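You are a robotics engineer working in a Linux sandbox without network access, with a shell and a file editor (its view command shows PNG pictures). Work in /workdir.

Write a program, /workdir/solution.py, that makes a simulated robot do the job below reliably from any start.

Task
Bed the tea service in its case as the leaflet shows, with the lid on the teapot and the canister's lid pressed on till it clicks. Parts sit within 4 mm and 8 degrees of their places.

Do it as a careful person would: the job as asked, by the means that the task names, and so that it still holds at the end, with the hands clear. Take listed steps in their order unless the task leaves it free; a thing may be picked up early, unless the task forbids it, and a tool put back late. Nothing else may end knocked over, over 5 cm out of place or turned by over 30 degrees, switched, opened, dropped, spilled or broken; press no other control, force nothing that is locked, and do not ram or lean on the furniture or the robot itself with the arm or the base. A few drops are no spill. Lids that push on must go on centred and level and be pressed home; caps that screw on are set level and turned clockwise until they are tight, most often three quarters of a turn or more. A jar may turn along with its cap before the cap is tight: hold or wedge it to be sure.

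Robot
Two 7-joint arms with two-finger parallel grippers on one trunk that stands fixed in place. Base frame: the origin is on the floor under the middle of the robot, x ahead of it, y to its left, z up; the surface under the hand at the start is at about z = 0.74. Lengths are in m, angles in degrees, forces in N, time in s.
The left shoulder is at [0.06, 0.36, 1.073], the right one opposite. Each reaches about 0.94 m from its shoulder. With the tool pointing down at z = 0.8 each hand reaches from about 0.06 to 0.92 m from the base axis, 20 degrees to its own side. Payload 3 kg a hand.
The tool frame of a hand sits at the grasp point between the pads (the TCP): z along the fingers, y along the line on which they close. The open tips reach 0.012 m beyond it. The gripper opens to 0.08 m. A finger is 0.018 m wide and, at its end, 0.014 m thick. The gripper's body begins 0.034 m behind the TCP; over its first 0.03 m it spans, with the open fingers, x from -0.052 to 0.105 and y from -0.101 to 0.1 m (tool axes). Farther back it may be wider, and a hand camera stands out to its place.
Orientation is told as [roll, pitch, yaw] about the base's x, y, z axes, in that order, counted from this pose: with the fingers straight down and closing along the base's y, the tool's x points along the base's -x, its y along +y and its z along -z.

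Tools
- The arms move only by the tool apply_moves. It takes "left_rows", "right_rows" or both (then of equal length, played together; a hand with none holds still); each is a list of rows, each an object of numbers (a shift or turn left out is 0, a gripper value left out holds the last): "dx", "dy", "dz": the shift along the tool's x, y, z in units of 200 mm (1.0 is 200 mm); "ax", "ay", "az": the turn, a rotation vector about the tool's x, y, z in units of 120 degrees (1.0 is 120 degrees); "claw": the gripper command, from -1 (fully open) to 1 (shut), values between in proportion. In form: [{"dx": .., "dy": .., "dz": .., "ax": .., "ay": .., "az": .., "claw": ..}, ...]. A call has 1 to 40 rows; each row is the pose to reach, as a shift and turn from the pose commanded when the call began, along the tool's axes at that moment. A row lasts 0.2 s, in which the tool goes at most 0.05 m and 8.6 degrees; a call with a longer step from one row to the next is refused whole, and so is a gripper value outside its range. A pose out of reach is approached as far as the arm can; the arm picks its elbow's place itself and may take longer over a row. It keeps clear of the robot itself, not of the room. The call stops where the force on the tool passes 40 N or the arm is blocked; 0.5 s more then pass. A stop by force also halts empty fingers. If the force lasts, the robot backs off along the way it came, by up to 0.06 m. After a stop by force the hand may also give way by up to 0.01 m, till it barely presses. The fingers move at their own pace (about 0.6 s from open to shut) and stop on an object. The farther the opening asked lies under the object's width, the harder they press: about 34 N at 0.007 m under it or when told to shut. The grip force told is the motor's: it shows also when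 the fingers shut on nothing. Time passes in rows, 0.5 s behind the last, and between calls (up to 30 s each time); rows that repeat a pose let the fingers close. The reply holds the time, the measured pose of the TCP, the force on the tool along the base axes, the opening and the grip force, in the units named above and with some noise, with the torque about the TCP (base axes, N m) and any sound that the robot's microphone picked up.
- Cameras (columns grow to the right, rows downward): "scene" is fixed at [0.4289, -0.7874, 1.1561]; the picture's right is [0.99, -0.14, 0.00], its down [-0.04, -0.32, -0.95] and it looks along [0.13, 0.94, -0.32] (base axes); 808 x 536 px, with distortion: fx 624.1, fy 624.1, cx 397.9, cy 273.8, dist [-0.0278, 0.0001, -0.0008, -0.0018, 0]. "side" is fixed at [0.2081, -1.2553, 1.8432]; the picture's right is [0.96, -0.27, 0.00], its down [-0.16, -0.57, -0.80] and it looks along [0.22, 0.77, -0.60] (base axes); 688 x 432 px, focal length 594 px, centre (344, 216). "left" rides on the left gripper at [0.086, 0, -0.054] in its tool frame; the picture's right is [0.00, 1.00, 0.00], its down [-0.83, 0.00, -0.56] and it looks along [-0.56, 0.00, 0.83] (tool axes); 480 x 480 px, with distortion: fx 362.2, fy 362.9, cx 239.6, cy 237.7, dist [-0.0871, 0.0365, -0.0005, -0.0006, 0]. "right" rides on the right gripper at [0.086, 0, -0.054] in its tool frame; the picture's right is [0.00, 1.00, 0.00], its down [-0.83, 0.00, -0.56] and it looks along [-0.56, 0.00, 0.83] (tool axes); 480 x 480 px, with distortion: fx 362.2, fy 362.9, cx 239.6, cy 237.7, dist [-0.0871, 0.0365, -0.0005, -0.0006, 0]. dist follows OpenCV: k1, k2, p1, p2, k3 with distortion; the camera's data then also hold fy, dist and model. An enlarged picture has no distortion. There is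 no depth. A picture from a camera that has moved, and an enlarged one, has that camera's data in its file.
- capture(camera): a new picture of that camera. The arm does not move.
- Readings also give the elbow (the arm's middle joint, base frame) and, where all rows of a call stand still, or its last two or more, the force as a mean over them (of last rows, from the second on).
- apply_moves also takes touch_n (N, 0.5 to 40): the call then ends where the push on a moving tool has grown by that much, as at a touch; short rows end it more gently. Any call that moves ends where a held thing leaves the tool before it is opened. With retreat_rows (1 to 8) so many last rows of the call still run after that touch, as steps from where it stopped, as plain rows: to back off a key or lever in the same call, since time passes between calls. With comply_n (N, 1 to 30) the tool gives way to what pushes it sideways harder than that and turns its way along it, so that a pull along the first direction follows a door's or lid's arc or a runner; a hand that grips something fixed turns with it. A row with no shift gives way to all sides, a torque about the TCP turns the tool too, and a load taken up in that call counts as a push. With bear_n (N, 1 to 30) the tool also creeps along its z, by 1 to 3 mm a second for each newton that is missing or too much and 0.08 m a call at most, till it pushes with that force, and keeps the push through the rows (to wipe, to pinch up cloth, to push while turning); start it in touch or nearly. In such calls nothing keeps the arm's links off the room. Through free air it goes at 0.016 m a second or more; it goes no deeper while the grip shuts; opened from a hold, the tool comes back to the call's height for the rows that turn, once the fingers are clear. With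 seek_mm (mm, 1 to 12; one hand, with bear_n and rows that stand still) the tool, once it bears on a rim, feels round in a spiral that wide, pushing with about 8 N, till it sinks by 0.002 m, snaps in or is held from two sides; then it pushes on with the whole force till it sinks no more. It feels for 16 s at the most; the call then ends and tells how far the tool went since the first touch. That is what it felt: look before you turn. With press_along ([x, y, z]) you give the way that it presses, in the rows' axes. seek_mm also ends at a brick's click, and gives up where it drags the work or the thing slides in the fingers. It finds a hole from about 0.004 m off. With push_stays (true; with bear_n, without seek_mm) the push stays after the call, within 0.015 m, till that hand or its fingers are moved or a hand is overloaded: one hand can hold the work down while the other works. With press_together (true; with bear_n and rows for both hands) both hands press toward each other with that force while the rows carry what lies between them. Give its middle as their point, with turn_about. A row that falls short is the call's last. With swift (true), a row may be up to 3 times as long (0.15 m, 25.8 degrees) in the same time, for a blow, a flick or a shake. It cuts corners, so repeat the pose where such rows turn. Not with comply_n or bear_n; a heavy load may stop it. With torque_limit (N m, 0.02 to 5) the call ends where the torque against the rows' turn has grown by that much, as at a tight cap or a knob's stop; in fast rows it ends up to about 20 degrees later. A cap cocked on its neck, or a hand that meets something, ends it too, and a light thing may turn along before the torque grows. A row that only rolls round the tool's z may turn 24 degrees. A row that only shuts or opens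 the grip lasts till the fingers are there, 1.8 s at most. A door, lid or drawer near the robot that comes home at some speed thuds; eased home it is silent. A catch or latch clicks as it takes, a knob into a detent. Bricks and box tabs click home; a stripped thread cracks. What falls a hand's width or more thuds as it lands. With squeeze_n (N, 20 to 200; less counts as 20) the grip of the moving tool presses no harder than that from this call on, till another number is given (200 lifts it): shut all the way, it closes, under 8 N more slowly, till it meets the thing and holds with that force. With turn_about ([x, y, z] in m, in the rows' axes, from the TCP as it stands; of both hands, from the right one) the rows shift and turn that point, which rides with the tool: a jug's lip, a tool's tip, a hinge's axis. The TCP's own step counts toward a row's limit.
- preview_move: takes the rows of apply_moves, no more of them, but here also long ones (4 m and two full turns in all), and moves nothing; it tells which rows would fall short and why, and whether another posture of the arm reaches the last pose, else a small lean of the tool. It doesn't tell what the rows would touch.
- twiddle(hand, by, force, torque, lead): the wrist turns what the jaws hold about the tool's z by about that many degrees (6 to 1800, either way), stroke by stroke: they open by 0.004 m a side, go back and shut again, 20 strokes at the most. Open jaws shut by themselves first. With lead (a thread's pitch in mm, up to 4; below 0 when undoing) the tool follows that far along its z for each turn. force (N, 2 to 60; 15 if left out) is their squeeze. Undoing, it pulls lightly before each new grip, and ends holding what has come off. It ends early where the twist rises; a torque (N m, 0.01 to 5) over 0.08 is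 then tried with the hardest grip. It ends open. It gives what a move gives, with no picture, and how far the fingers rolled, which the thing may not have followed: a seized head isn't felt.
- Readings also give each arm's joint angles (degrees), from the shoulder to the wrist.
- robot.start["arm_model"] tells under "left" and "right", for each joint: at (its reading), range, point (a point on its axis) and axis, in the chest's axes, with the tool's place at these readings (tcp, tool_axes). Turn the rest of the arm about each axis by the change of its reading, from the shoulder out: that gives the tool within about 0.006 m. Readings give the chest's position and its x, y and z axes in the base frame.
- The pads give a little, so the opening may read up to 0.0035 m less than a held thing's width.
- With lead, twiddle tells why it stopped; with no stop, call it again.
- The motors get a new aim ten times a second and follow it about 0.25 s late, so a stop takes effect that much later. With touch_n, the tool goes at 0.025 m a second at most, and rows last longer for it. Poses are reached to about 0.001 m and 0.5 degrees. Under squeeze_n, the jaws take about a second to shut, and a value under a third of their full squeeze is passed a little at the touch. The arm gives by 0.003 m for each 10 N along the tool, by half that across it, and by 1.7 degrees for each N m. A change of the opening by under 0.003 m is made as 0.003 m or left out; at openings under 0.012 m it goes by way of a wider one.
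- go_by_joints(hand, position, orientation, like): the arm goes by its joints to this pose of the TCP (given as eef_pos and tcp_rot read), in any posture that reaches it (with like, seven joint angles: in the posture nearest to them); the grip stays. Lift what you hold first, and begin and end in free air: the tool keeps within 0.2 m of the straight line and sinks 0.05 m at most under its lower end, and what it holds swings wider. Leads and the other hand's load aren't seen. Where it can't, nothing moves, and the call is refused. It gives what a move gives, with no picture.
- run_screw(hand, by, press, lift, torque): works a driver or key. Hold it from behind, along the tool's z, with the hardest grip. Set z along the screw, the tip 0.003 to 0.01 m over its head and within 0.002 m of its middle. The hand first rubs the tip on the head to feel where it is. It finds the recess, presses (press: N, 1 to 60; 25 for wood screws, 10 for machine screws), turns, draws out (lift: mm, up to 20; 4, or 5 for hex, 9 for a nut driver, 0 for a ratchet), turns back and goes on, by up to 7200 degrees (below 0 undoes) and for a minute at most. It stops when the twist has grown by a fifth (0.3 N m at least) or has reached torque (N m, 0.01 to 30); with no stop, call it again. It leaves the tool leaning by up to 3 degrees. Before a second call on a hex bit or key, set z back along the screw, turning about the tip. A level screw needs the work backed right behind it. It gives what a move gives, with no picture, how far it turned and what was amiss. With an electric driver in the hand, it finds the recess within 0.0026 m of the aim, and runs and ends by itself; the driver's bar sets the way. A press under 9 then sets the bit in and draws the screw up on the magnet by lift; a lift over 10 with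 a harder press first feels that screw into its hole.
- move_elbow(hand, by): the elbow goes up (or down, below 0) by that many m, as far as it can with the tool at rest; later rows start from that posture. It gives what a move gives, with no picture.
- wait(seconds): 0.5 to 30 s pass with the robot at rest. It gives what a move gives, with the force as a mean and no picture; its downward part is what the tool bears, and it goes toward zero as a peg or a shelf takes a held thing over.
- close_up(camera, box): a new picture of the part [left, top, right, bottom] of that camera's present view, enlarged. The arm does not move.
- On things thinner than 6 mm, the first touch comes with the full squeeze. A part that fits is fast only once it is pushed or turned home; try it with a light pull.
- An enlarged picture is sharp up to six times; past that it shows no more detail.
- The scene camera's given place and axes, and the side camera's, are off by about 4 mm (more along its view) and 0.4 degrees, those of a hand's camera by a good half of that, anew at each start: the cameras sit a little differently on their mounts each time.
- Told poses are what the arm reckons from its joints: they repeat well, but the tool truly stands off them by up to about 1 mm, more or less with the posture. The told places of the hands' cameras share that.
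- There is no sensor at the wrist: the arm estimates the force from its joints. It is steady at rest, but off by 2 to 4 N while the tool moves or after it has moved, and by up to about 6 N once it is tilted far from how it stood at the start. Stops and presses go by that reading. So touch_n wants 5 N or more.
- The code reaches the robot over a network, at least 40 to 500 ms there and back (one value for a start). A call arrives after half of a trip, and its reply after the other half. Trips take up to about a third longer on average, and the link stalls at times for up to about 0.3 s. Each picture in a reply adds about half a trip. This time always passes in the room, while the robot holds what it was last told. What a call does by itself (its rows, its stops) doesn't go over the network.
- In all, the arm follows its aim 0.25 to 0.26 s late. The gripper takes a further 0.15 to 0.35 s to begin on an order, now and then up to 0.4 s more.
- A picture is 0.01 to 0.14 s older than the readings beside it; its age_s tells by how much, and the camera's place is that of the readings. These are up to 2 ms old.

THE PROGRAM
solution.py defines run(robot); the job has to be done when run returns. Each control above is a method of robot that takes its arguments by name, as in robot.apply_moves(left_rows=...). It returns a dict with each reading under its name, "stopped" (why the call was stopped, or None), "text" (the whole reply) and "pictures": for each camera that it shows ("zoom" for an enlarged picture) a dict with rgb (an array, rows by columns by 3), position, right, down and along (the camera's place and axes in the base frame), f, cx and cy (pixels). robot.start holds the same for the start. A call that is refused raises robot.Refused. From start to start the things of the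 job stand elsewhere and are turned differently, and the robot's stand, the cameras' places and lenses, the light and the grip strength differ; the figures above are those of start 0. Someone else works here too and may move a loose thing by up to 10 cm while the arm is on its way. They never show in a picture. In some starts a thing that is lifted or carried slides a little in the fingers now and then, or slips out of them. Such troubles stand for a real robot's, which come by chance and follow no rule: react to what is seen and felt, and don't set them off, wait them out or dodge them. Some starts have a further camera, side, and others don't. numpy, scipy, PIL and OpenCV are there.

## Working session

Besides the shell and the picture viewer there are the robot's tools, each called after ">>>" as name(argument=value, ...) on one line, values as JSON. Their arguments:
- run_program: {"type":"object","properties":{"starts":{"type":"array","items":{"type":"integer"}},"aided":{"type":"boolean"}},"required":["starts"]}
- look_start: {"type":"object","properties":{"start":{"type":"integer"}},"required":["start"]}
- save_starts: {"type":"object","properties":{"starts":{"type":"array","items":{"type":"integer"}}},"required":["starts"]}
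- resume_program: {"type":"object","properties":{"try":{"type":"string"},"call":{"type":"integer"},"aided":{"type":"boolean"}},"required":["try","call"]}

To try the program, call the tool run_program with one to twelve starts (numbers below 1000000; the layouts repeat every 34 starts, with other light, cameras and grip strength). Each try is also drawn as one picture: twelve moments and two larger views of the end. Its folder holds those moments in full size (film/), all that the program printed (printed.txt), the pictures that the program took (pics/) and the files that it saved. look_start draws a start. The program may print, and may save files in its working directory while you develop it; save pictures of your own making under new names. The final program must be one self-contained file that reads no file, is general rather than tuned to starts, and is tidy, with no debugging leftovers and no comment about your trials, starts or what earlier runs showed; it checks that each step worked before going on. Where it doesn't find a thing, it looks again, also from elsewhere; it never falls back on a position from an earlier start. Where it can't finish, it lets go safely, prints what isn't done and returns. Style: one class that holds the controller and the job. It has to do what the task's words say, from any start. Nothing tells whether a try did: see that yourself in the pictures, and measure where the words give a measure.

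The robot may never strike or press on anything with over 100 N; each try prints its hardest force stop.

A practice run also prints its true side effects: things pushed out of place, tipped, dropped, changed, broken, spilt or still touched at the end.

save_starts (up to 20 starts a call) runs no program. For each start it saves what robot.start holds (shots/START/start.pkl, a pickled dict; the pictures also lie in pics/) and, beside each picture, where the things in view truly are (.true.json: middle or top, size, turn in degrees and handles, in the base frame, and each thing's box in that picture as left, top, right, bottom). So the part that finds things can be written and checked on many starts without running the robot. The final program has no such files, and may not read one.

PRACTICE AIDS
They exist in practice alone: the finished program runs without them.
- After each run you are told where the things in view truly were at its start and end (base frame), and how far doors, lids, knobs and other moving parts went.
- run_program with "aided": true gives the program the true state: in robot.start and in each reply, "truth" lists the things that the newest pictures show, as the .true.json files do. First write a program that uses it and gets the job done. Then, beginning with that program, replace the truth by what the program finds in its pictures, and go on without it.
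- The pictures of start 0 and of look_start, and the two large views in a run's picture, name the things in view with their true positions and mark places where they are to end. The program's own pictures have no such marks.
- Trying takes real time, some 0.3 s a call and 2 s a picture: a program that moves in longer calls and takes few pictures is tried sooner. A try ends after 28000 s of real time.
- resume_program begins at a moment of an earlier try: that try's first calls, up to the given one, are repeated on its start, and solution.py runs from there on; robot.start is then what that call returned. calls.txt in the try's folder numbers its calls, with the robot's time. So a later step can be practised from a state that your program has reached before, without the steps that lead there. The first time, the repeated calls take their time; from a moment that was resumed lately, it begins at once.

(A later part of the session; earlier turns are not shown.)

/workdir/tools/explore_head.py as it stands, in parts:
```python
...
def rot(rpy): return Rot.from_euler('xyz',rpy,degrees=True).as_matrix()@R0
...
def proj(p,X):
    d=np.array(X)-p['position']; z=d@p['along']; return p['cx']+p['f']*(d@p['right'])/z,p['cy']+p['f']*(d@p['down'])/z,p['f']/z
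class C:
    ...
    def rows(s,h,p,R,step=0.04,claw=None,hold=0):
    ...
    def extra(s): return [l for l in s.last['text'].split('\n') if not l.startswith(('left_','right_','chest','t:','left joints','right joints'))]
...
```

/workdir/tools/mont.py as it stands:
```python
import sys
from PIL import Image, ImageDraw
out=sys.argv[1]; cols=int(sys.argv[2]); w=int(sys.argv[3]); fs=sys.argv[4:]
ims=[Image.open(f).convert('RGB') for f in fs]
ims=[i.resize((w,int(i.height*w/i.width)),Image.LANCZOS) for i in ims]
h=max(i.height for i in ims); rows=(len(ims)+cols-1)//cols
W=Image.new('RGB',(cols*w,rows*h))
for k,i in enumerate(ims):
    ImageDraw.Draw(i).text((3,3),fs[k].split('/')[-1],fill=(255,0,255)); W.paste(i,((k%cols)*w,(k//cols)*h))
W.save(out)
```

View /workdir/view/m2.png

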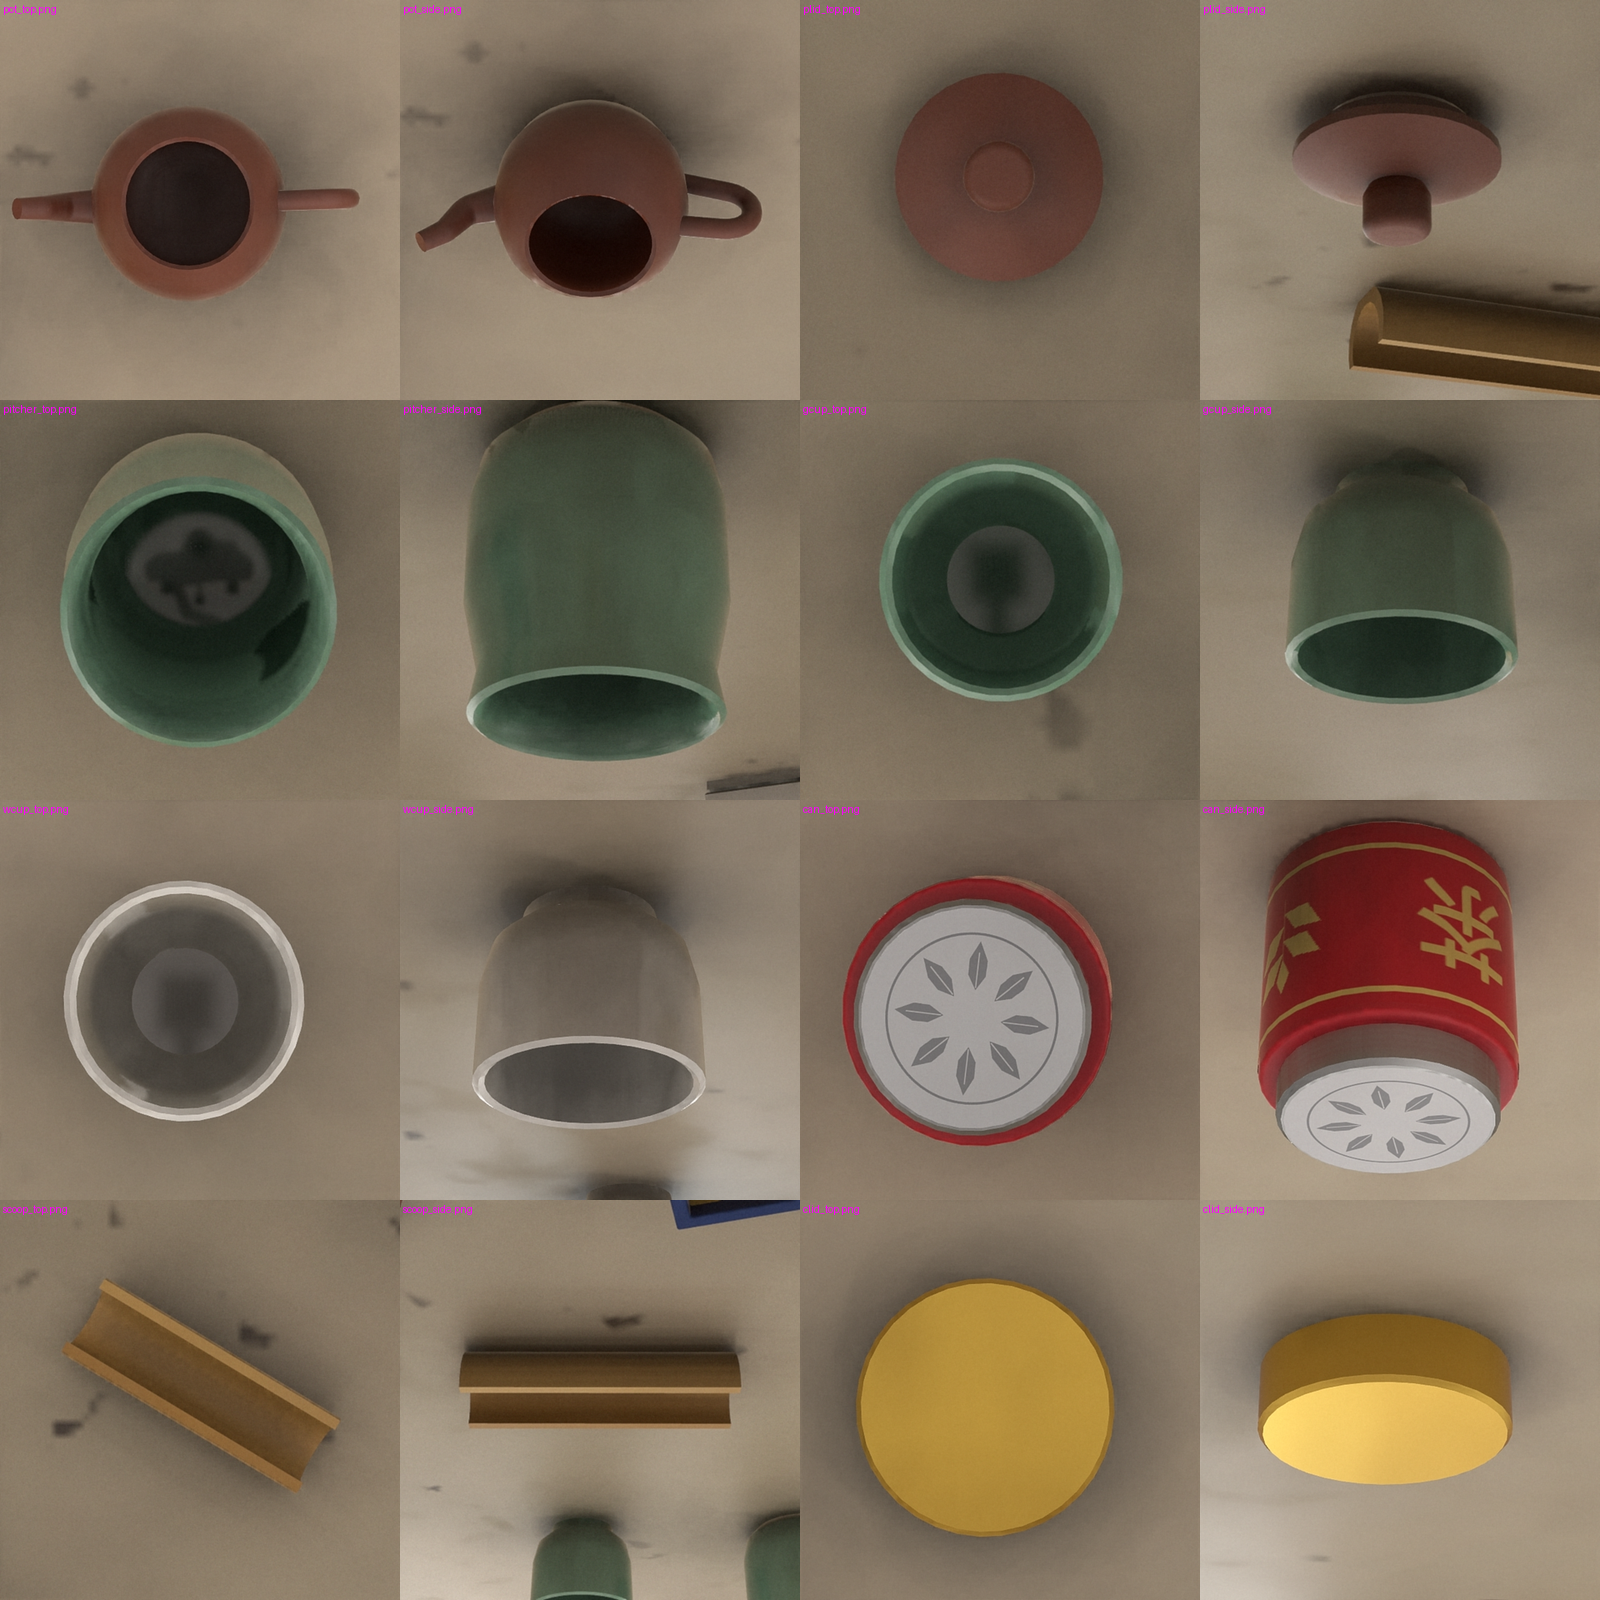

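View /workdir/view/m.png

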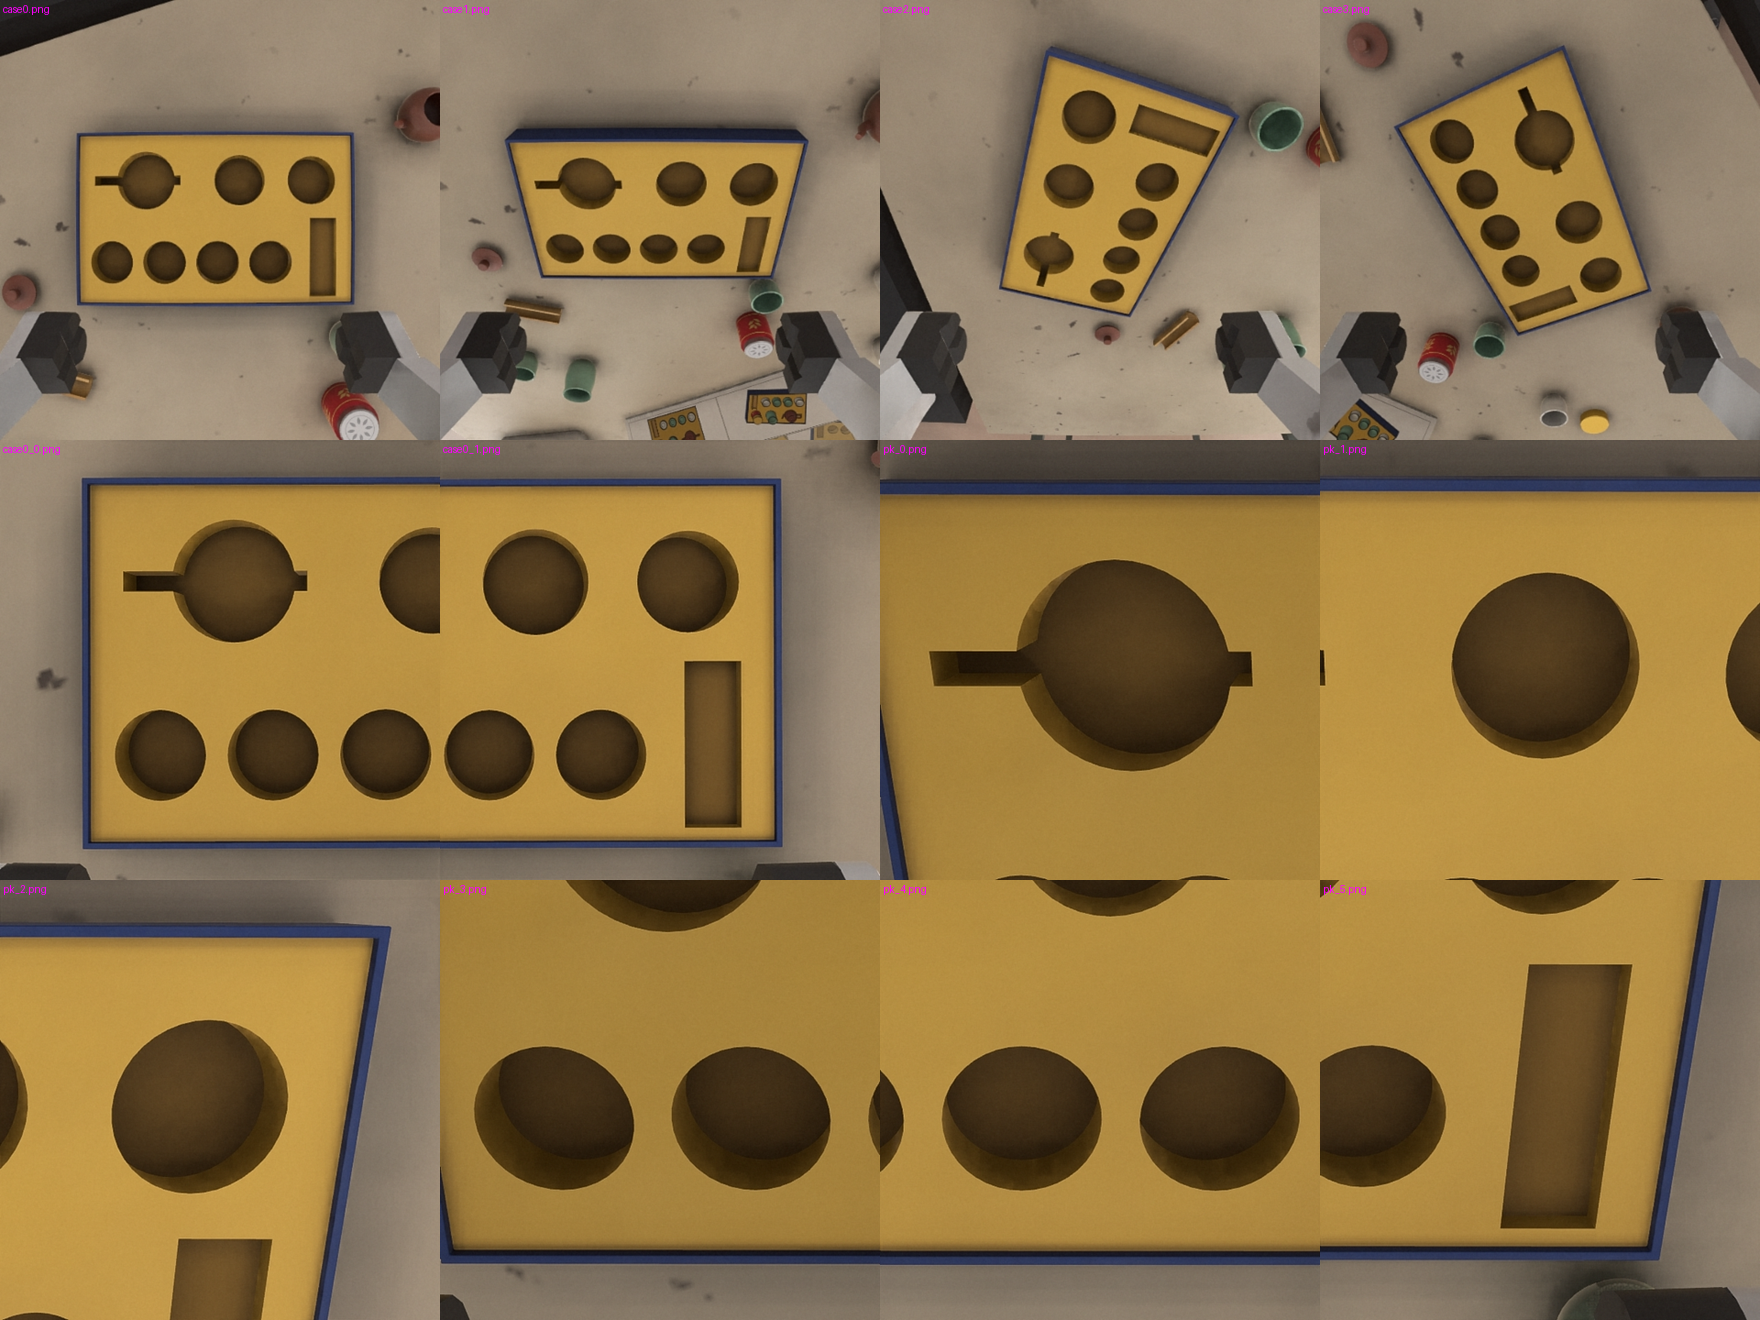

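```bash
cd /workdir; cat > tools/geo_case.py <<'EOF'
import pickle,numpy as np,cv2
from scipy.spatial.transform import Rotation as Rot
from scipy.optimize import least_squares
from scipy.ndimage import map_coordinates
P=pickle.load(open('runs/005_start0/pics.pkl','rb'))
def project(p,X,e=np.zeros(6)):
    R=np.c_[p['right'],p['down'],p['along']]; U,_,V=np.linalg.svd(R); R=U@V
    c=p['position']+R@e[:3]; R=R@Rot.from_rotvec(e[3:]).as_matrix()
    d=(X-c)@R; x,y=d[:,0]/d[:,2],d[:,1]/d[:,2]
    if 'dist' in p:
        k1,k2,p1,p2,k3=p['dist']; r=x*x+y*y; g=1+k1*r+k2*r*r+k3*r**3
        x,y=x*g+2*p1*x*y+p2*(r+2*x*x),y*g+p1*(r+2*y*y)+2*p2*x*y
    return np.c_[p['cx']+p['f']*x,p['cy']+p.get('fy',p['f'])*y]
if __name__=='__main__':
    names=[n for n in P if n.startswith(('case','pk_')) and '_' in n]
    # geometry mm
    g0=dict(px=-72,py=41,pr=30,jx=26,jy=41,jr=26,cx=101,cy=41,cr=25,u0=-110,u1=-55,u2=0,u3=55,uy=-45,ur=22.5,sx0=100,sx1=128,sy0=-82,sy1=1,hx=-127,hw=4.7,spx=-36,sw=4.7,z=770)
    keys=list(g0)
    def model(g):
        pts=[];nr=[]
        def circ(x,y,r,skip=0):
            a=np.radians(np.arange(0,360,6.)); a=a[np.abs(np.sin(a))>=skip]
            n=np.c_[np.cos(a),np.sin(a)]; pts.append(np.array([x,y])+r*n); nr.append(n)
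        def line(a,b,n,k):
            t=np.linspace(.15,.85,k)[:,None]; pts.append(np.array(a)*(1-t)+np.array(b)*t); nr.append(np.tile(n,(k,1)))
        circ(g['px'],g['py'],g['pr'],.3);circ(g['jx'],g['jy'],g['jr']);circ(g['cx'],g['cy'],g['cr'])
        for i in range(4): circ(g[f'u{i}'],g['uy'],g['ur'])
        a,b,c,d=g['sx0'],g['sx1'],g['sy0'],g['sy1']
        line((a,c),(a,d),(-1,0),20);line((b,c),(b,d),(1,0),20);line((a,c),(b,c),(0,-1),8);line((a,d),(b,d),(0,1),8)
        for s in(-1,1):
            line((g['hx'],g['py']+s*g['hw']),(g['px']-g['pr'],g['py']+s*g['hw']),(0,s),8)
            line((g['spx'],g['py']+s*g['sw']),(g['px']+g['pr'],g['py']+s*g['sw']),(0,s),3)
        line((g['hx'],g['py']-4),(g['hx'],g['py']+4),(-1,0),4);line((g['spx'],g['py']-4),(g['spx'],g['py']+4),(1,0),4)
        return np.vstack(pts)/1e3,np.vstack(nr)
    poses=sorted(set(n.split('_')[0] for n in names))
    x=np.r_[[g0[k] for k in keys],np.zeros(6),np.zeros(6*len(poses))].astype(float)
    def world(x):
        g=dict(zip(keys,x)); m,n=model(g); a=np.radians(73); R=np.array([[np.cos(a),-np.sin(a)],[np.sin(a),np.cos(a)]])
        return np.c_[m@R.T+[.458,.08],np.full(len(m),g['z']/1e3)],np.c_[n@R.T,np.zeros(len(m))]
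    def err(x,n):
        i=poses.index(n.split('_')[0]); K=len(keys); return (x[K:K+6]+x[K+6+6*i:K+12+6*i])/1e3
    for it,rng in enumerate((20,14,8,5,4,4)):
        X,N=world(x); obs=[]
        for n in names:
            p=P[n]; im=p['rgb'].astype(np.float32); Y=cv2.GaussianBlur(im[...,0]+im[...,1]-im[...,2],(0,0),.7)
            u=project(p,X,err(x,n)); T=np.c_[-N[:,1],N[:,0],N[:,2]]; t=project(p,X+T*1e-4,err(x,n))-u; nn=np.c_[t[:,1],-t[:,0]]; nn/=np.linalg.norm(nn,axis=1)[:,None]
            nn*=np.sign(np.sum(nn*(project(p,X+N*1e-4,err(x,n))-u),1))[:,None]
            s=np.arange(-rng,rng+.1,.25); q=u[:,None]+s[None,:,None]*nn[:,None]
            v=map_coordinates(Y,[q[...,1],q[...,0]],order=3); gr=v[:,4:]-v[:,:-4]; k=gr.argmax(1); ok=(gr.max(1)>10)&(u>rng+2).all(1)&(u<478-rng).all(1)
            w=np.clip(gr-.5*gr.max(1)[:,None],0,None)*(np.abs(np.arange(gr.shape[1])[None]-k[:,None])<8); off=(w*s[2:-2]).sum(1)/(w.sum(1)+1e-9)
            obs.append((n,ok,u+off[:,None]*nn,nn))
        K=len(keys)
        def res(x):
            X,_=world(x); r=[((project(P[n],X[ok],err(x,n))-o[ok])*nn[ok]).sum(1) for n,ok,o,nn in obs]
            return np.concatenate(r+[x[K:K+6]/np.array([2,2,2,4,4,4]),(x[K+6:].reshape(-1,6)/np.array([.3,.3,.3,.7,.7,.7])).ravel()])
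        s_=least_squares(res,x,loss='soft_l1',f_scale=.5); x=s_.x; print(it,np.median(np.abs(s_.fun)),np.std(s_.fun))
    print({k:round(float(v),2) for k,v in zip(keys,x)}); print(np.round(x[K:].reshape(-1,6),2))
    pickle.dump({p:err(x,p) for p in poses}|{'eye':x[K:K+6]/1e3},open('view/err.pkl','wb'))
    # rectified mosaic
    g=dict(zip(keys,x))
    for n in ('case0_0','case0_1','pk_0','pk_2','pk_3','pk_5','pk_1'):
        xs,ys=np.meshgrid(np.arange(-150,150,.2),np.arange(100,-100,-.2)); a=np.radians(73); R=np.array([[np.cos(a),-np.sin(a)],[np.sin(a),np.cos(a)]])
        X=np.c_[np.c_[xs.ravel(),ys.ravel()]@R.T/1e3+[.458,.08],np.full(xs.size,g['z']/1e3)]
        u=project(P[n],X,err(x,n)).reshape(*xs.shape,2).astype(np.float32)
        cv2.imwrite(f'view/rect_{n}.png',cv2.remap(P[n]['rgb'],u[...,0],u[...,1],cv2.INTER_CUBIC)[...,::-1])
EOF
python3 tools/geo_case.py
```

```text
0 0.18723084728340697 0.8029831729411369
1 0.0706071562231064 0.2549515822118408
2 0.07231623867031818 0.16148900470781447
3 0.07285045505237482 0.16097873870991283
4 0.07293669512773691 0.14590387316498335
5 0.07294225968518997 0.1458814100644721
{'px': -73.22, 'py': 39.2, 'pr': 30.01, 'jx': 23.97, 'jy': 39.19, 'jr': 25.99, 'cx': 99.1, 'cy': 39.18, 'cr': 24.99, 'u0': -109.31, 'u1': -54.21, 'u2': 0.9, 'u3': 56.02, 'uy': -45.96, 'ur': 22.17, 'sx0': 97.14, 'sx1': 125.07, 'sy0': -81.96, 'sy1': 0.04, 'hx': -127.24, 'hw': 4.92, 'spx': -37.24, 'sw': 4.91, 'z': 769.78}
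[[ 2.52  0.66  0.65  3.88  1.44  0.03]
 [ 0.24  0.01 -0.03 -0.03  0.17 -0.06]
 [-0.22 -0.03  0.09  0.05  0.01  0.27]
 [-0.02  0.07 -0.06 -0.15 -0.12 -0.06]
 [-0.    0.01 -0.07 -0.05 -0.03 -0.12]
 [ 0.05 -0.04  0.1   0.27  0.02  0.02]]
```

```bash
cd /workdir; cat > tools/truth.py <<'EOF'
import json,numpy as np
def things(s):
    names={}
    for c in ['scene','left','right','side']:
        try: t=json.load(open(f'/workdir/shots/{s}/pics/000_{c}.true.json'))['things']
        except FileNotFoundError: continue
        for x in t: names[(x['name'],tuple(x['centre']))]=x
    return list(names.values())
EOF
cat > tools/reach.py <<'EOF'
import sys; sys.path.insert(0,'tools')
from truth import *
PK={'clay teapot':[(-73,40)],'clay teapot lid':[(-73,40)],'celadon pitcher':[(24,40)],'sealed tea canister':[(99,40)],'tea canister lid':[(99,40)],'bamboo scoop':[(111,-40)],'tasting cup':[(-109,-45),(-54,-45),(1,-45),(56,-45)]}
SH=np.array([[.06,.36],[.06,-.36]])
gaps=[]
for s in range(34):
    T=things(s); c=[t for t in T if t['name']=='tea service case'][0]; a=np.radians(c['yaw']); R=np.array([[np.cos(a),-np.sin(a)],[np.sin(a),np.cos(a)]])
    out=[]
    O=[t for t in T if t['name'] in PK]
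    for t in O:
        p=np.array(t['centre'][:2]); dp=np.linalg.norm(SH-p,axis=1)
        best=min((max(dp[h],np.linalg.norm(SH[h]-(c['centre'][:2]+R@k/1e3))),h,np.linalg.norm(SH[h]-(c['centre'][:2]+R@k/1e3))) for h in(0,1) for k in np.array(PK[t['name']]))
        if best[0]>.78 or dp[best[1]]<.36: out.append(f"{t['name'].split()[-1]}:{'LR'[best[1]]} {dp[best[1]]:.2f}->{best[2]:.2f}")
        q=np.abs(R.T@(p-c['centre'][:2]))-[.145,.09]
        gaps.append((min(np.linalg.norm(p-o['centre'][:2]) for o in O if o is not t),np.linalg.norm(np.clip(q,0,9)),t['name']))
    print(s,out)
for n in PK: print(n,np.round(sorted(g[0] for g in gaps if g[2]==n)[:4],3),np.round(sorted(g[1] for g in gaps if g[2]==n)[:4],3))
EOF
python3 tools/reach.py
```

```text
0 ['teapot:L 0.36->0.48']
1 []
2 ['pitcher:L 0.81->0.44', 'cup:L 0.78->0.53', 'cup:L 0.84->0.53', 'scoop:L 0.84->0.53']
3 ['teapot:L 0.36->0.55']
4 []
5 []
6 ['pitcher:R 0.84->0.61', 'cup:L 0.86->0.56', 'scoop:L 0.79->0.52']
7 ['lid:R 0.79->0.66', 'canister:R 0.87->0.77']
8 []
9 []
10 ['lid:R 0.64->0.78', 'canister:R 0.79->0.69']
11 ['lid:R 0.81->0.71', 'pitcher:L 0.86->0.53', 'cup:R 0.53->0.78', 'cup:R 0.79->0.78', 'cup:L 0.80->0.58', 'canister:R 0.67->0.79', 'lid:L 0.80->0.48']
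12 ['lid:L 0.85->0.70']
13 ['cup:L 0.31->0.50']
14 ['pitcher:L 0.80->0.51', 'canister:R 0.83->0.79', 'scoop:L 0.78->0.60']
15 ['cup:L 0.85->0.57']
16 ['teapot:L 0.79->0.58', 'cup:L 0.84->0.66', 'canister:R 0.79->0.69', 'scoop:R 0.79->0.70', 'lid:L 0.85->0.64']
17 ['pitcher:L 0.82->0.69', 'scoop:L 0.80->0.64', 'lid:L 0.81->0.71']
18 ['cup:R 0.35->0.52', 'lid:L 0.79->0.46']
19 ['canister:R 0.81->0.54']
20 []
21 ['cup:R 0.81->0.55', 'scoop:R 0.87->0.72']
22 []
23 []
24 ['cup:R 0.79->0.49']
25 []
26 ['cup:R 0.80->0.58', 'scoop:R 0.81->0.56']
27 ['cup:R 0.34->0.55']
28 ['teapot:L 0.82->0.68']
29 ['lid:R 0.82->0.84', 'cup:L 0.84->0.61', 'lid:L 0.78->0.78']
30 ['cup:R 0.79->0.57', 'canister:R 0.36->0.63']
31 ['cup:R 0.33->0.48', 'canister:R 0.83->0.67']
32 ['lid:L 0.80->0.76']
33 []
clay teapot [0.089 0.097 0.104 0.107] [0.073 0.079 0.08  0.085]
clay teapot lid [0.071 0.077 0.077 0.079] [0.041 0.066 0.066 0.069]
celadon pitcher [0.072 0.079 0.083 0.085] [0.07  0.071 0.08  0.087]
sealed tea canister [0.076 0.08  0.085 0.087] [0.046 0.047 0.051 0.06 ]
tea canister lid [0.083 0.087 0.092 0.092] [0.065 0.069 0.087 0.089]
bamboo scoop [0.07  0.071 0.083 0.086] [0.063 0.066 0.069 0.075]
tasting cup [0.07  0.071 0.071 0.072] [0.043 0.047 0.049 0.052]
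```

```bash
cd /workdir; cat > tools/reach2.py <<'EOF'
import sys; sys.path.insert(0,'tools')
from truth import *
SH=np.array([[.06,.36],[.06,-.36]])
mx=[]
for s in range(34):
    T=things(s); c=[t for t in T if t['name']=='tea service case'][0]; a=np.radians(c['yaw']); R=np.array([[np.cos(a),-np.sin(a)],[np.sin(a),np.cos(a)]])
    mx.append(max(np.linalg.norm(SH-(c['centre'][:2]+R@k/1e3),axis=1).min() for k in np.array([(-73,40),(99,40),(111,-40),(-109,-45)])))
    for t in T:
        if t['name'] in('leaflet','tea service case'): continue
        p=np.array(t['centre'][:2]); dp=np.linalg.norm(SH-p,axis=1); h=dp.argmin(); az=np.degrees(np.arctan2(*(p-SH[h])[::-1]))
        if dp.min()>.78: print(s,t['name'],p,'LR'[h],round(dp.min(),3), round((t['yaw']+(90 if 'scoop' in t['name'] else 0)-az+90)%180-90) if t['name'] in('bamboo scoop','clay teapot') else '')
print(np.round(mx,2))
EOF
python3 tools/reach2.py; cd view;  python3 ../tools/mont.py m.png 2 900 rect_pk_0.png rect_pk_2.png rect_pk_3.png rect_pk_5.png
```

```text
2 celadon pitcher [0.782 0.003] L 0.805 
2 tasting cup [0.854 0.087] L 0.84 
2 bamboo scoop [0.898 0.35 ] L 0.838 -47
6 celadon pitcher [ 0.899 -0.365] R 0.839 
6 tasting cup [0.892 0.14 ] L 0.861 
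6 bamboo scoop [0.797 0.07 ] L 0.792 -73
7 clay teapot lid [ 0.822 -0.167] R 0.786 
7 sealed tea canister [ 0.924 -0.264] R 0.869 
10 sealed tea canister [ 0.798 -0.085] R 0.788 
11 clay teapot lid [ 0.818 -0.087] R 0.806 
11 celadon pitcher [0.845 0.   ] L 0.864 
11 tasting cup [ 0.844 -0.295] R 0.787 
11 tasting cup [0.822 0.122] L 0.798 
11 tea canister lid [0.852 0.219] L 0.804 
12 tea canister lid [0.839 0.008] L 0.855 
14 celadon pitcher [0.799 0.044] L 0.804 
14 sealed tea canister [ 0.835 -0.066] R 0.829 
14 bamboo scoop [0.827 0.216] L 0.78 -32
15 tasting cup [0.906 0.239] L 0.855 
16 clay teapot [0.848 0.289] L 0.791 10
16 tasting cup [0.839 0.035] L 0.844 
16 sealed tea canister [ 0.786 -0.046] R 0.791 
16 bamboo scoop [ 0.832 -0.176] R 0.794 12
16 tea canister lid [0.885 0.176] L 0.845 
17 celadon pitcher [0.814 0.037] L 0.82 
17 bamboo scoop [0.852 0.222] L 0.804 50
17 tea canister lid [0.871 0.325] L 0.812 
18 tea canister lid [0.789 0.055] L 0.79 
19 sealed tea canister [ 0.787 -0.009] R 0.807 
21 tasting cup [ 0.831 -0.097] R 0.815 
21 bamboo scoop [ 0.852 -0.005] R 0.868 -8
24 tasting cup [ 0.807 -0.118] R 0.785 
26 tasting cup [ 0.851 -0.24 ] R 0.8 
26 bamboo scoop [ 0.804 -0.029] R 0.814 -49
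28 clay teapot [0.833 0.074] L 0.824 68
29 clay teapot lid [ 0.821 -0.053] R 0.821 
29 tasting cup [0.852 0.084] L 0.839 
29 tea canister lid [0.84  0.336] L 0.78 
30 tasting cup [ 0.774 -0.021] R 0.79 
31 sealed tea canister [ 0.88  -0.252] R 0.827 
32 tea canister lid [0.854 0.251] L 0.801 
[0.52 0.63 0.55 0.55 0.65 0.64 0.7  0.7  0.51 0.67 0.69 0.68 0.62 0.65
 0.62 0.66 0.7  0.69 0.53 0.54 0.59 0.72 0.58 0.53 0.59 0.56 0.64 0.55
 0.69 0.75 0.64 0.62 0.69 0.64]
```

```bash
cd /workdir; cat > tools/geo_obj.py <<'EOF'
import sys; sys.path.insert(0,'tools')
from geo_case import *
E=pickle.load(open('view/err.pkl','rb'))
T={'pot':[0.419,0.336],'plid':[0.471,-0.158],'pitcher':[0.735,-0.142],'gcup':[0.685,-0.223],'wcup':[0.657,0.352],'can':[0.704,0.156],'clid':[0.636,0.436]}
RING={'pot':(17.5,43,1),'plid':(20,7,1),'pitcher':(21,56,1),'gcup':(18.8,35,1),'wcup':(18.8,35,1),'can':(19.5,52,-1),'clid':(23.5,13,-1)}
def ringfit(p,e,c,r,z,pol,arc=None,free_r=True):
    a=np.radians(np.arange(0,360,5.)); N=np.c_[np.cos(a),np.sin(a),0*a]
    im=cv2.GaussianBlur(p['rgb'].astype(np.float32).sum(2),(0,0),.8)
    x=np.r_[c,r/1e3]
    f=lambda x:np.r_[x[:2],.74+z/1e3]+x[2]*N
    for rng in(30,20,10,6,4,4):
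        u=project(p,f(x),e); t=np.roll(u,-1,0)-np.roll(u,1,0); nn=np.c_[t[:,1],-t[:,0]]; nn/=np.linalg.norm(nn,axis=1)[:,None]; nn*=np.sign(((u-u.mean(0))*nn).sum(1))[:,None]
        s=np.arange(-rng,rng+.1,.25); q=u[:,None]+s[None,:,None]*nn[:,None]
        v=map_coordinates(im,[q[...,1],q[...,0]],order=1); gr=pol*(v[:,4:]-v[:,:-4]); o=u+s[2:-2][gr.argmax(1)][:,None]*nn
        x=least_squares(lambda x:((project(p,f(x),e)-o)*nn).sum(1),x,loss='cauchy',f_scale=rng/6,x_scale=1e-3).x
    return x
tiles=[]
for n,c in T.items():
    e=E['eye'] if c[1]>0 else np.zeros(6)
    r,z,pol=RING[n]
    xt=ringfit(P[n+'_top'],e,c,r,z,pol); p=P[n+'_side']; xs=ringfit(p,e,xt[:2],xt[2]*1e3,z,pol)
    print(n,np.round(xt*1e3,2),np.round(xs*1e3,2))
    c=xs[:2]; d=c-p['position'][:2]; d/=np.linalg.norm(d); side=np.array([-d[1],d[0]])
    W=60 if n=='pot' else 30; k=8 if n!='pot' else 8
    rr,zz=np.meshgrid(np.arange(-W,W,1/k),np.arange(68,-12,-1/k))
    X=np.c_[c+rr.reshape(-1,1)*side/1e3,.74+zz.ravel()/1e3]
    u=project(p,X,e).reshape(*rr.shape,2).astype(np.float32); im=cv2.remap(p['rgb'],u[...,0],u[...,1],cv2.INTER_CUBIC)
    im=np.clip(im*1.5,0,255).astype(np.uint8); o=im.copy()
    for r_ in range(-W,W,5): cv2.line(o,((r_+W)*k,0),((r_+W)*k,999),(0,255,255) if r_%10==0 else (0,0,255),1)
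    for z_ in range(-10,68,5): cv2.line(o,(0,(68-z_)*k),(999,(68-z_)*k),(0,255,255) if z_%10==0 else (0,0,255),1); cv2.putText(im,str(z_),(0,(68-z_)*k),0,.4,(255,255,255))
    tiles.append(cv2.addWeighted(im,.7,o,.3,0))
cv2.imwrite('view/m.png',np.vstack([np.hstack(tiles[:3]),np.hstack(tiles[3:])])[...,::-1])
# pocket depths
a=np.radians(73); R=np.array([[np.cos(a),-np.sin(a)],[np.sin(a),np.cos(a)]])
for n,(x,y,r) in (('pk_0',(-73.22,39.2,30)),('pk_1',(23.97,39.2,26)),('pk_2',(99.1,39.2,25)),('pk_3',(-109.3,-45.96,22.2)),('pk_4',(.9,-45.96,22.2)),('pk_5',None or (111.1,-40.96,0))):
    p=P[n]; im=cv2.GaussianBlur(p['rgb'].astype(np.float32),(0,0),1); G=np.sqrt((cv2.Sobel(im,-1,1,0)**2+cv2.Sobel(im,-1,0,1)**2).sum(2))
    c=R@[x,y]/1e3+[.458,.08]; d=c-p['position'][:2]; an=np.arctan2(d[1],d[0])+np.linspace(-.8,.8,40)
    pts=c+r/1e3*np.c_[np.cos(an),np.sin(an)] if r else (np.c_[np.full(40,125.07),np.linspace(-70,-10,40)]@R.T/1e3+[.458,.08])
    zs=np.arange(740,767,.25); sc=[map_coordinates(G,project(p,np.c_[pts,np.full(40,z/1e3)],E['pk'])[:,::-1].T,order=1).mean() for z in zs]
    print(n,zs[np.argmax(sc)],np.round(sc[::8]))
EOF
python3 tools/geo_obj.py
```

```text
pot [419.54 335.01  17.31] [420.4  335.33  18.32]
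plid [ 466.99 -159.35   20.19] [ 462.25 -157.64   19.71]
pitcher [ 731.64 -142.57   21.77] [ 725.64 -141.88   21.39]
gcup [ 680.74 -223.91   19.37] [ 673.54 -223.89   18.47]
wcup [657.01 351.31  19.2 ] [656.22 351.53  19.23]
can [703.91 155.23  19.2 ] [703.13 159.5   18.31]
clid [636.88 435.04  22.94] [636.72 435.1   23.06]
pk_0 752.0 [ 9.  9.  9.  8.  8. 13. 59. 17. 15. 16. 15. 15. 13. 12.]
pk_1 752.0 [11.  8.  7.  8.  9. 28. 72. 25. 11. 17. 21. 22. 21. 20.]
pk_2 752.0 [11. 11. 10.  9.  9. 12. 48. 10.  9. 10. 11. 15. 18. 20.]
pk_3 751.75 [ 8.  9.  9.  8.  8.  7. 35.  6.  7.  7.  9.  9. 10. 10.]
pk_4 751.75 [10. 11. 11. 10.  8. 10. 38.  9.  9.  9. 11. 14. 18. 13.]
pk_5 763.0 [15.  9.  7.  7.  8. 13. 15. 12. 11. 13. 14. 18. 16. 11.]
```

View /workdir/view/m.png

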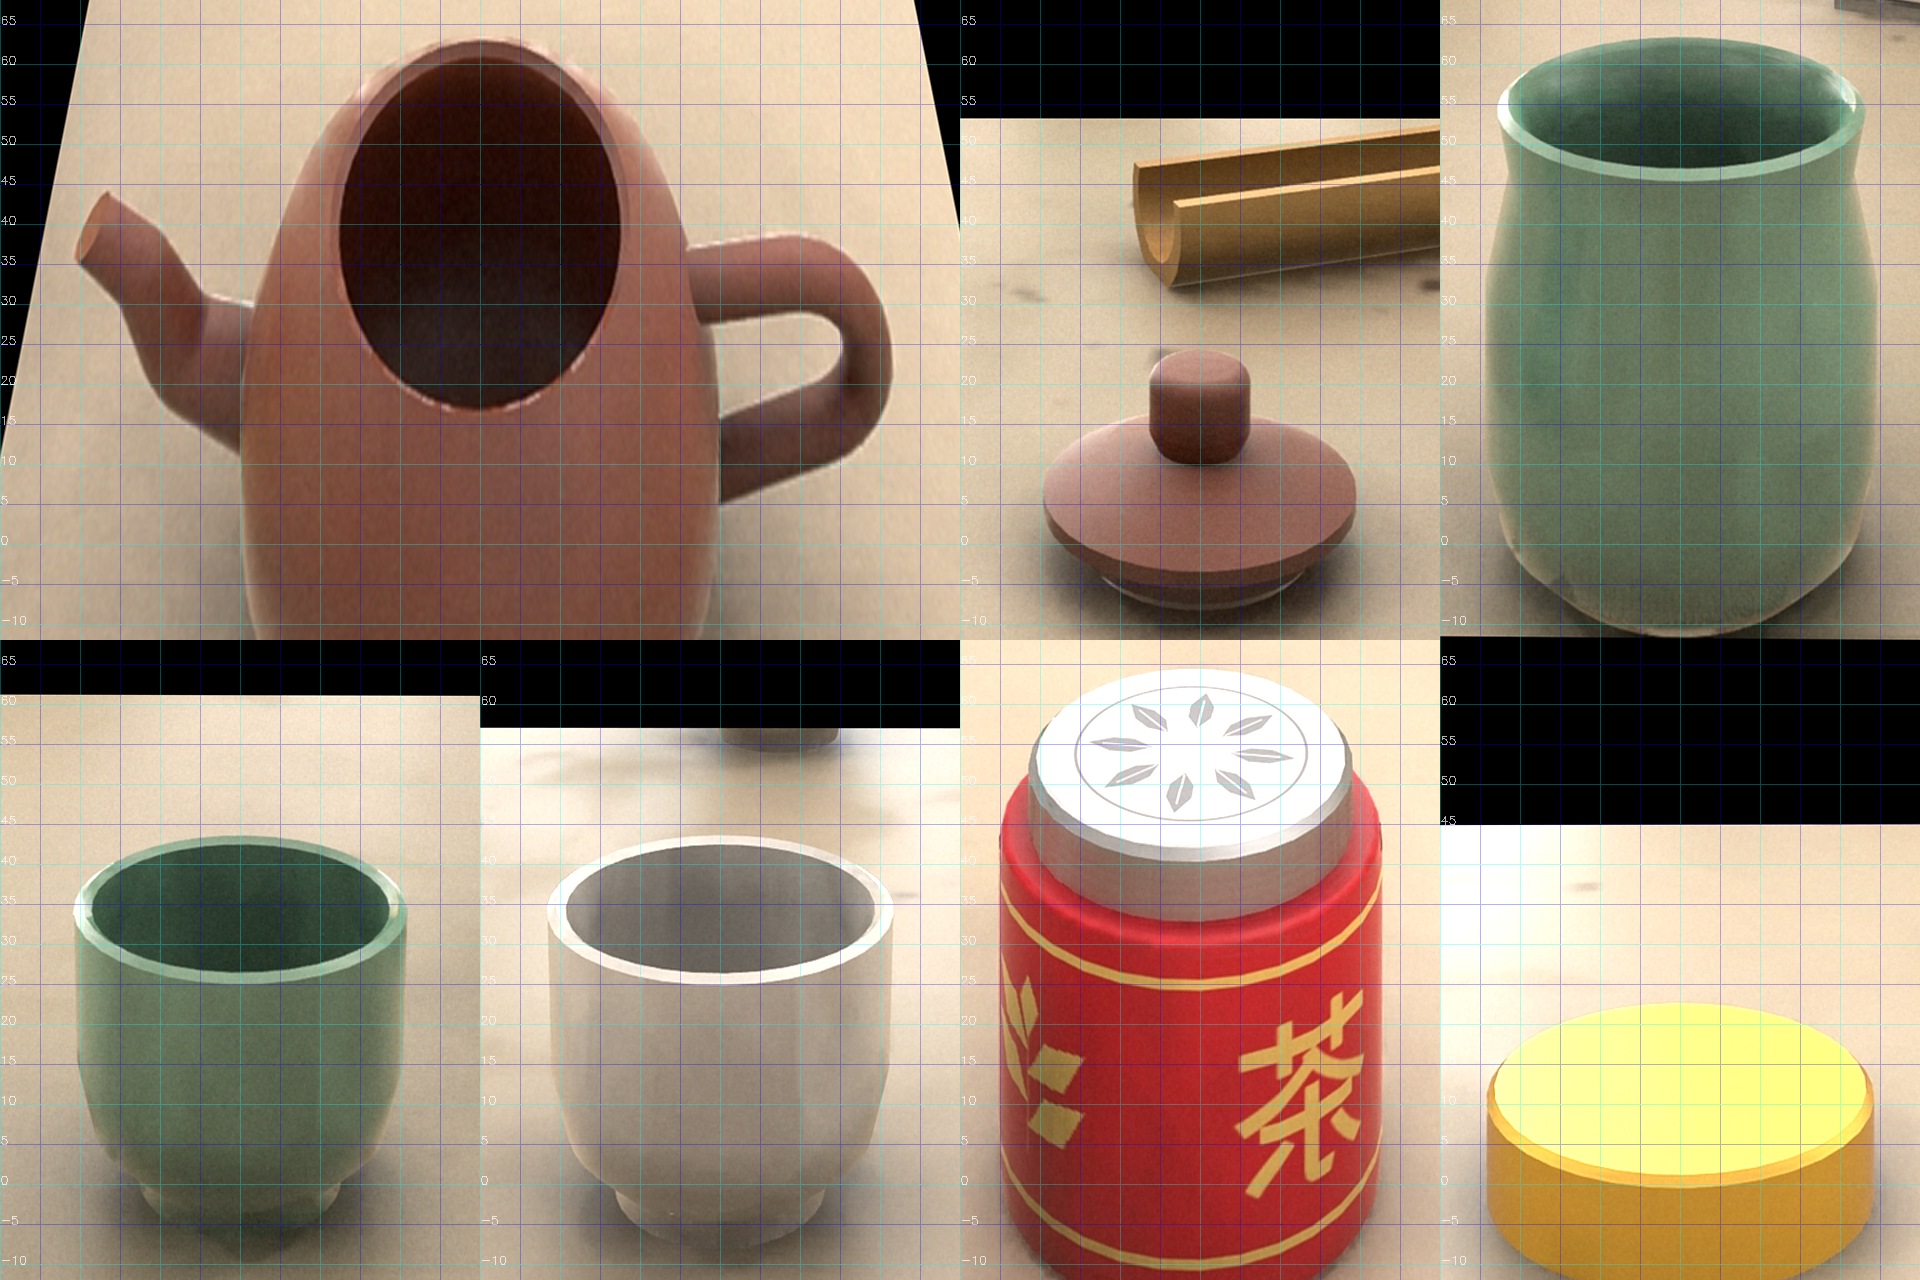

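```bash
cd /workdir; cat tools/explore_head.py > solution.py; cat >> solution.py <<'EOF'
def both(c,pl,pr,rl,rr):
    a=c.rows('left',pl,rot(rl)); b=c.rows('right',pr,rot(rr)); n=max(len(a),len(b))+1
    a+=[a[-1]]*(n-len(a)); b+=[b[-1]]*(n-len(b))
    c.last=c.r.apply_moves(left_rows=a,right_rows=b)
    if c.extra() or c.last['stopped']: print(c.extra(),c.last['stopped'])
def run(robot):
    c=C(robot); out=[]
    for h in('left','right'): out.append((h,robot.start['pictures'][h]))
    for pl,pr,rl,rr in (([.55,.27,1.14],[.55,-.23,1.14],[0,25,0],[0,25,0]),([.68,.22,1.08],[.68,-.18,1.08],[0,15,0],[0,15,0])):
        both(c,pl,pr,rl,rr)
        for h in('left','right'): out.append((h,robot.capture(camera=h)['pictures'][h]))
    pickle.dump(out,open('survey.pkl','wb'))
EOF
```

```text
(no output)
```

>>> run_program(starts=[34,35,36])

```text
start 34: the program ran to its end; ended at 5 s after 6 calls; force stops 0; side effects: none; picture: runs/006_start34/film.png
truly, at the start (base frame, m): tea service case middle [0.458, 0.079, 0.756], turned 73.0 degrees; clay teapot middle [0.419, 0.336, 0.762], turned -88.0 degrees; clay teapot lid middle [0.471, -0.158, 0.751], turned -59.0 degrees; celadon pitcher middle [0.735, -0.142, 0.768], turned 77.0 degrees; tasting cup middle [0.828, 0.361, 0.758], turned 142.0 degrees; tasting cup middle [0.628, 0.18, 0.758], turned 79.0 degrees; tasting cup middle [0.685, -0.223, 0.758], turned -157.0 degrees; tasting cup middle [0.657, 0.352, 0.758], turned -123.0 degrees; sealed tea canister middle [0.704, 0.155, 0.766], turned 38.0 degrees; bamboo scoop middle [0.576, -0.148, 0.748], turned -31.0 degrees; tea canister lid middle [0.637, 0.435, 0.746], turned -113.0 degrees
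truly, at the end (base frame, m): tea service case middle [0.458, 0.079, 0.756], turned 73.0 degrees; clay teapot middle [0.419, 0.336, 0.762], turned -88.0 degrees; clay teapot lid middle [0.471, -0.158, 0.751], turned -59.0 degrees; celadon pitcher middle [0.735, -0.142, 0.768], turned 77.0 degrees; tasting cup middle [0.828, 0.361, 0.758], turned 142.0 degrees; tasting cup middle [0.628, 0.18, 0.758], turned 79.0 degrees; tasting cup middle [0.685, -0.223, 0.758], turned -157.0 degrees; tasting cup middle [0.657, 0.352, 0.758], turned -123.0 degrees; sealed tea canister middle [0.704, 0.155, 0.766], turned 38.0 degrees; bamboo scoop middle [0.576, -0.148, 0.748], turned -31.0 degrees; tea canister lid middle [0.637, 0.435, 0.746], turned -113.0 degrees; leaflet middle [0.984, 0.084, 0.873], turned -75.0 degrees

start 35: the program ran to its end; ended at 5 s after 6 calls; force stops 0; side effects: none; picture: runs/006_start35/film.png
truly, at the start (base frame, m): tea service case middle [0.505, 0.115, 0.756], turned -1.0 degrees; clay teapot middle [0.769, 0.171, 0.762], turned -94.0 degrees; clay teapot lid middle [0.773, -0.085, 0.751], turned -59.0 degrees; celadon pitcher middle [0.696, -0.275, 0.768], turned 142.0 degrees; tasting cup middle [0.526, 0.282, 0.758], turned 139.0 degrees; tasting cup middle [0.506, -0.041, 0.758], turned 112.0 degrees; tasting cup middle [0.306, -0.046, 0.758], turned 167.0 degrees; tasting cup middle [0.521, 0.372, 0.758], turned 85.0 degrees; sealed tea canister middle [0.605, -0.266, 0.766], turned -85.0 degrees; bamboo scoop middle [0.726, 0.063, 0.748], turned -91.0 degrees; tea canister lid middle [0.627, 0.373, 0.746], turned 66.0 degrees
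truly, at the end (base frame, m): tea service case middle [0.505, 0.115, 0.756], turned -1.0 degrees; clay teapot middle [0.769, 0.171, 0.762], turned -94.0 degrees; clay teapot lid middle [0.773, -0.085, 0.751], turned -59.0 degrees; celadon pitcher middle [0.696, -0.275, 0.768], turned 142.0 degrees; tasting cup middle [0.526, 0.282, 0.758], turned 139.0 degrees; tasting cup middle [0.506, -0.041, 0.758], turned 112.0 degrees; tasting cup middle [0.306, -0.046, 0.758], turned 167.0 degrees; tasting cup middle [0.521, 0.372, 0.758], turned 85.0 degrees; sealed tea canister middle [0.605, -0.266, 0.766], turned -85.0 degrees; bamboo scoop middle [0.726, 0.063, 0.748], turned -91.0 degrees; tea canister lid middle [0.627, 0.373, 0.746], turned 66.0 degrees; leaflet middle [0.966, 0.067, 0.873], turned -87.0 degrees

start 36: the program ran to its end; ended at 5 s after 6 calls; force stops 0; side effects: none; picture: runs/006_start36/film.png
truly, at the start (base frame, m): tea service case middle [0.543, 0.332, 0.756], turned 92.0 degrees; clay teapot middle [0.765, 0.505, 0.762], turned 163.0 degrees; clay teapot lid middle [0.767, -0.125, 0.751], turned 74.0 degrees; celadon pitcher middle [0.782, 0.003, 0.768], turned 58.0 degrees; tasting cup middle [0.597, 0.089, 0.758], turned -38.0 degrees; tasting cup middle [0.699, -0.089, 0.758], turned 157.0 degrees; tasting cup middle [0.817, 0.224, 0.758], turned -63.0 degrees; tasting cup middle [0.854, 0.087, 0.758], turned 113.0 degrees; sealed tea canister middle [0.577, -0.081, 0.766], turned 119.0 degrees; bamboo scoop middle [0.898, 0.35, 0.748], turned -138.0 degrees; tea canister lid middle [0.765, 0.344, 0.746], turned 175.0 degrees
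truly, at the end (base frame, m): tea service case middle [0.543, 0.332, 0.756], turned 92.0 degrees; clay teapot middle [0.765, 0.505, 0.762], turned 163.0 degrees; clay teapot lid middle [0.767, -0.125, 0.751], turned 74.0 degrees; celadon pitcher middle [0.782, 0.003, 0.768], turned 58.0 degrees; tasting cup middle [0.597, 0.089, 0.758], turned -38.0 degrees; tasting cup middle [0.699, -0.089, 0.758], turned 157.0 degrees; tasting cup middle [0.817, 0.224, 0.758], turned -63.0 degrees; tasting cup middle [0.854, 0.087, 0.758], turned 113.0 degrees; sealed tea canister middle [0.577, -0.081, 0.766], turned 119.0 degrees; bamboo scoop middle [0.898, 0.35, 0.748], turned -138.0 degrees; tea canister lid middle [0.765, 0.344, 0.746], turned 175.0 degrees
```

```bash
cd /workdir; ls runs; ls runs/*start34/pics; python3 tools/mont.py view/m.png 4 400 $(for s in 34 35 36; do ls runs/*start$s/pics/*.png | grep -v 000_; done)
```

```text
003_start0
004_start0
005_start0
006_start34
006_start35
006_start36
000_left.json
000_left.png
000_right.json
000_right.png
000_scene.json
000_scene.png
000_side.json
000_side.png
002_left.json
002_left.png
003_right.json
003_right.png
005_left.json
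005_left.png
006_right.json
006_right.png
```

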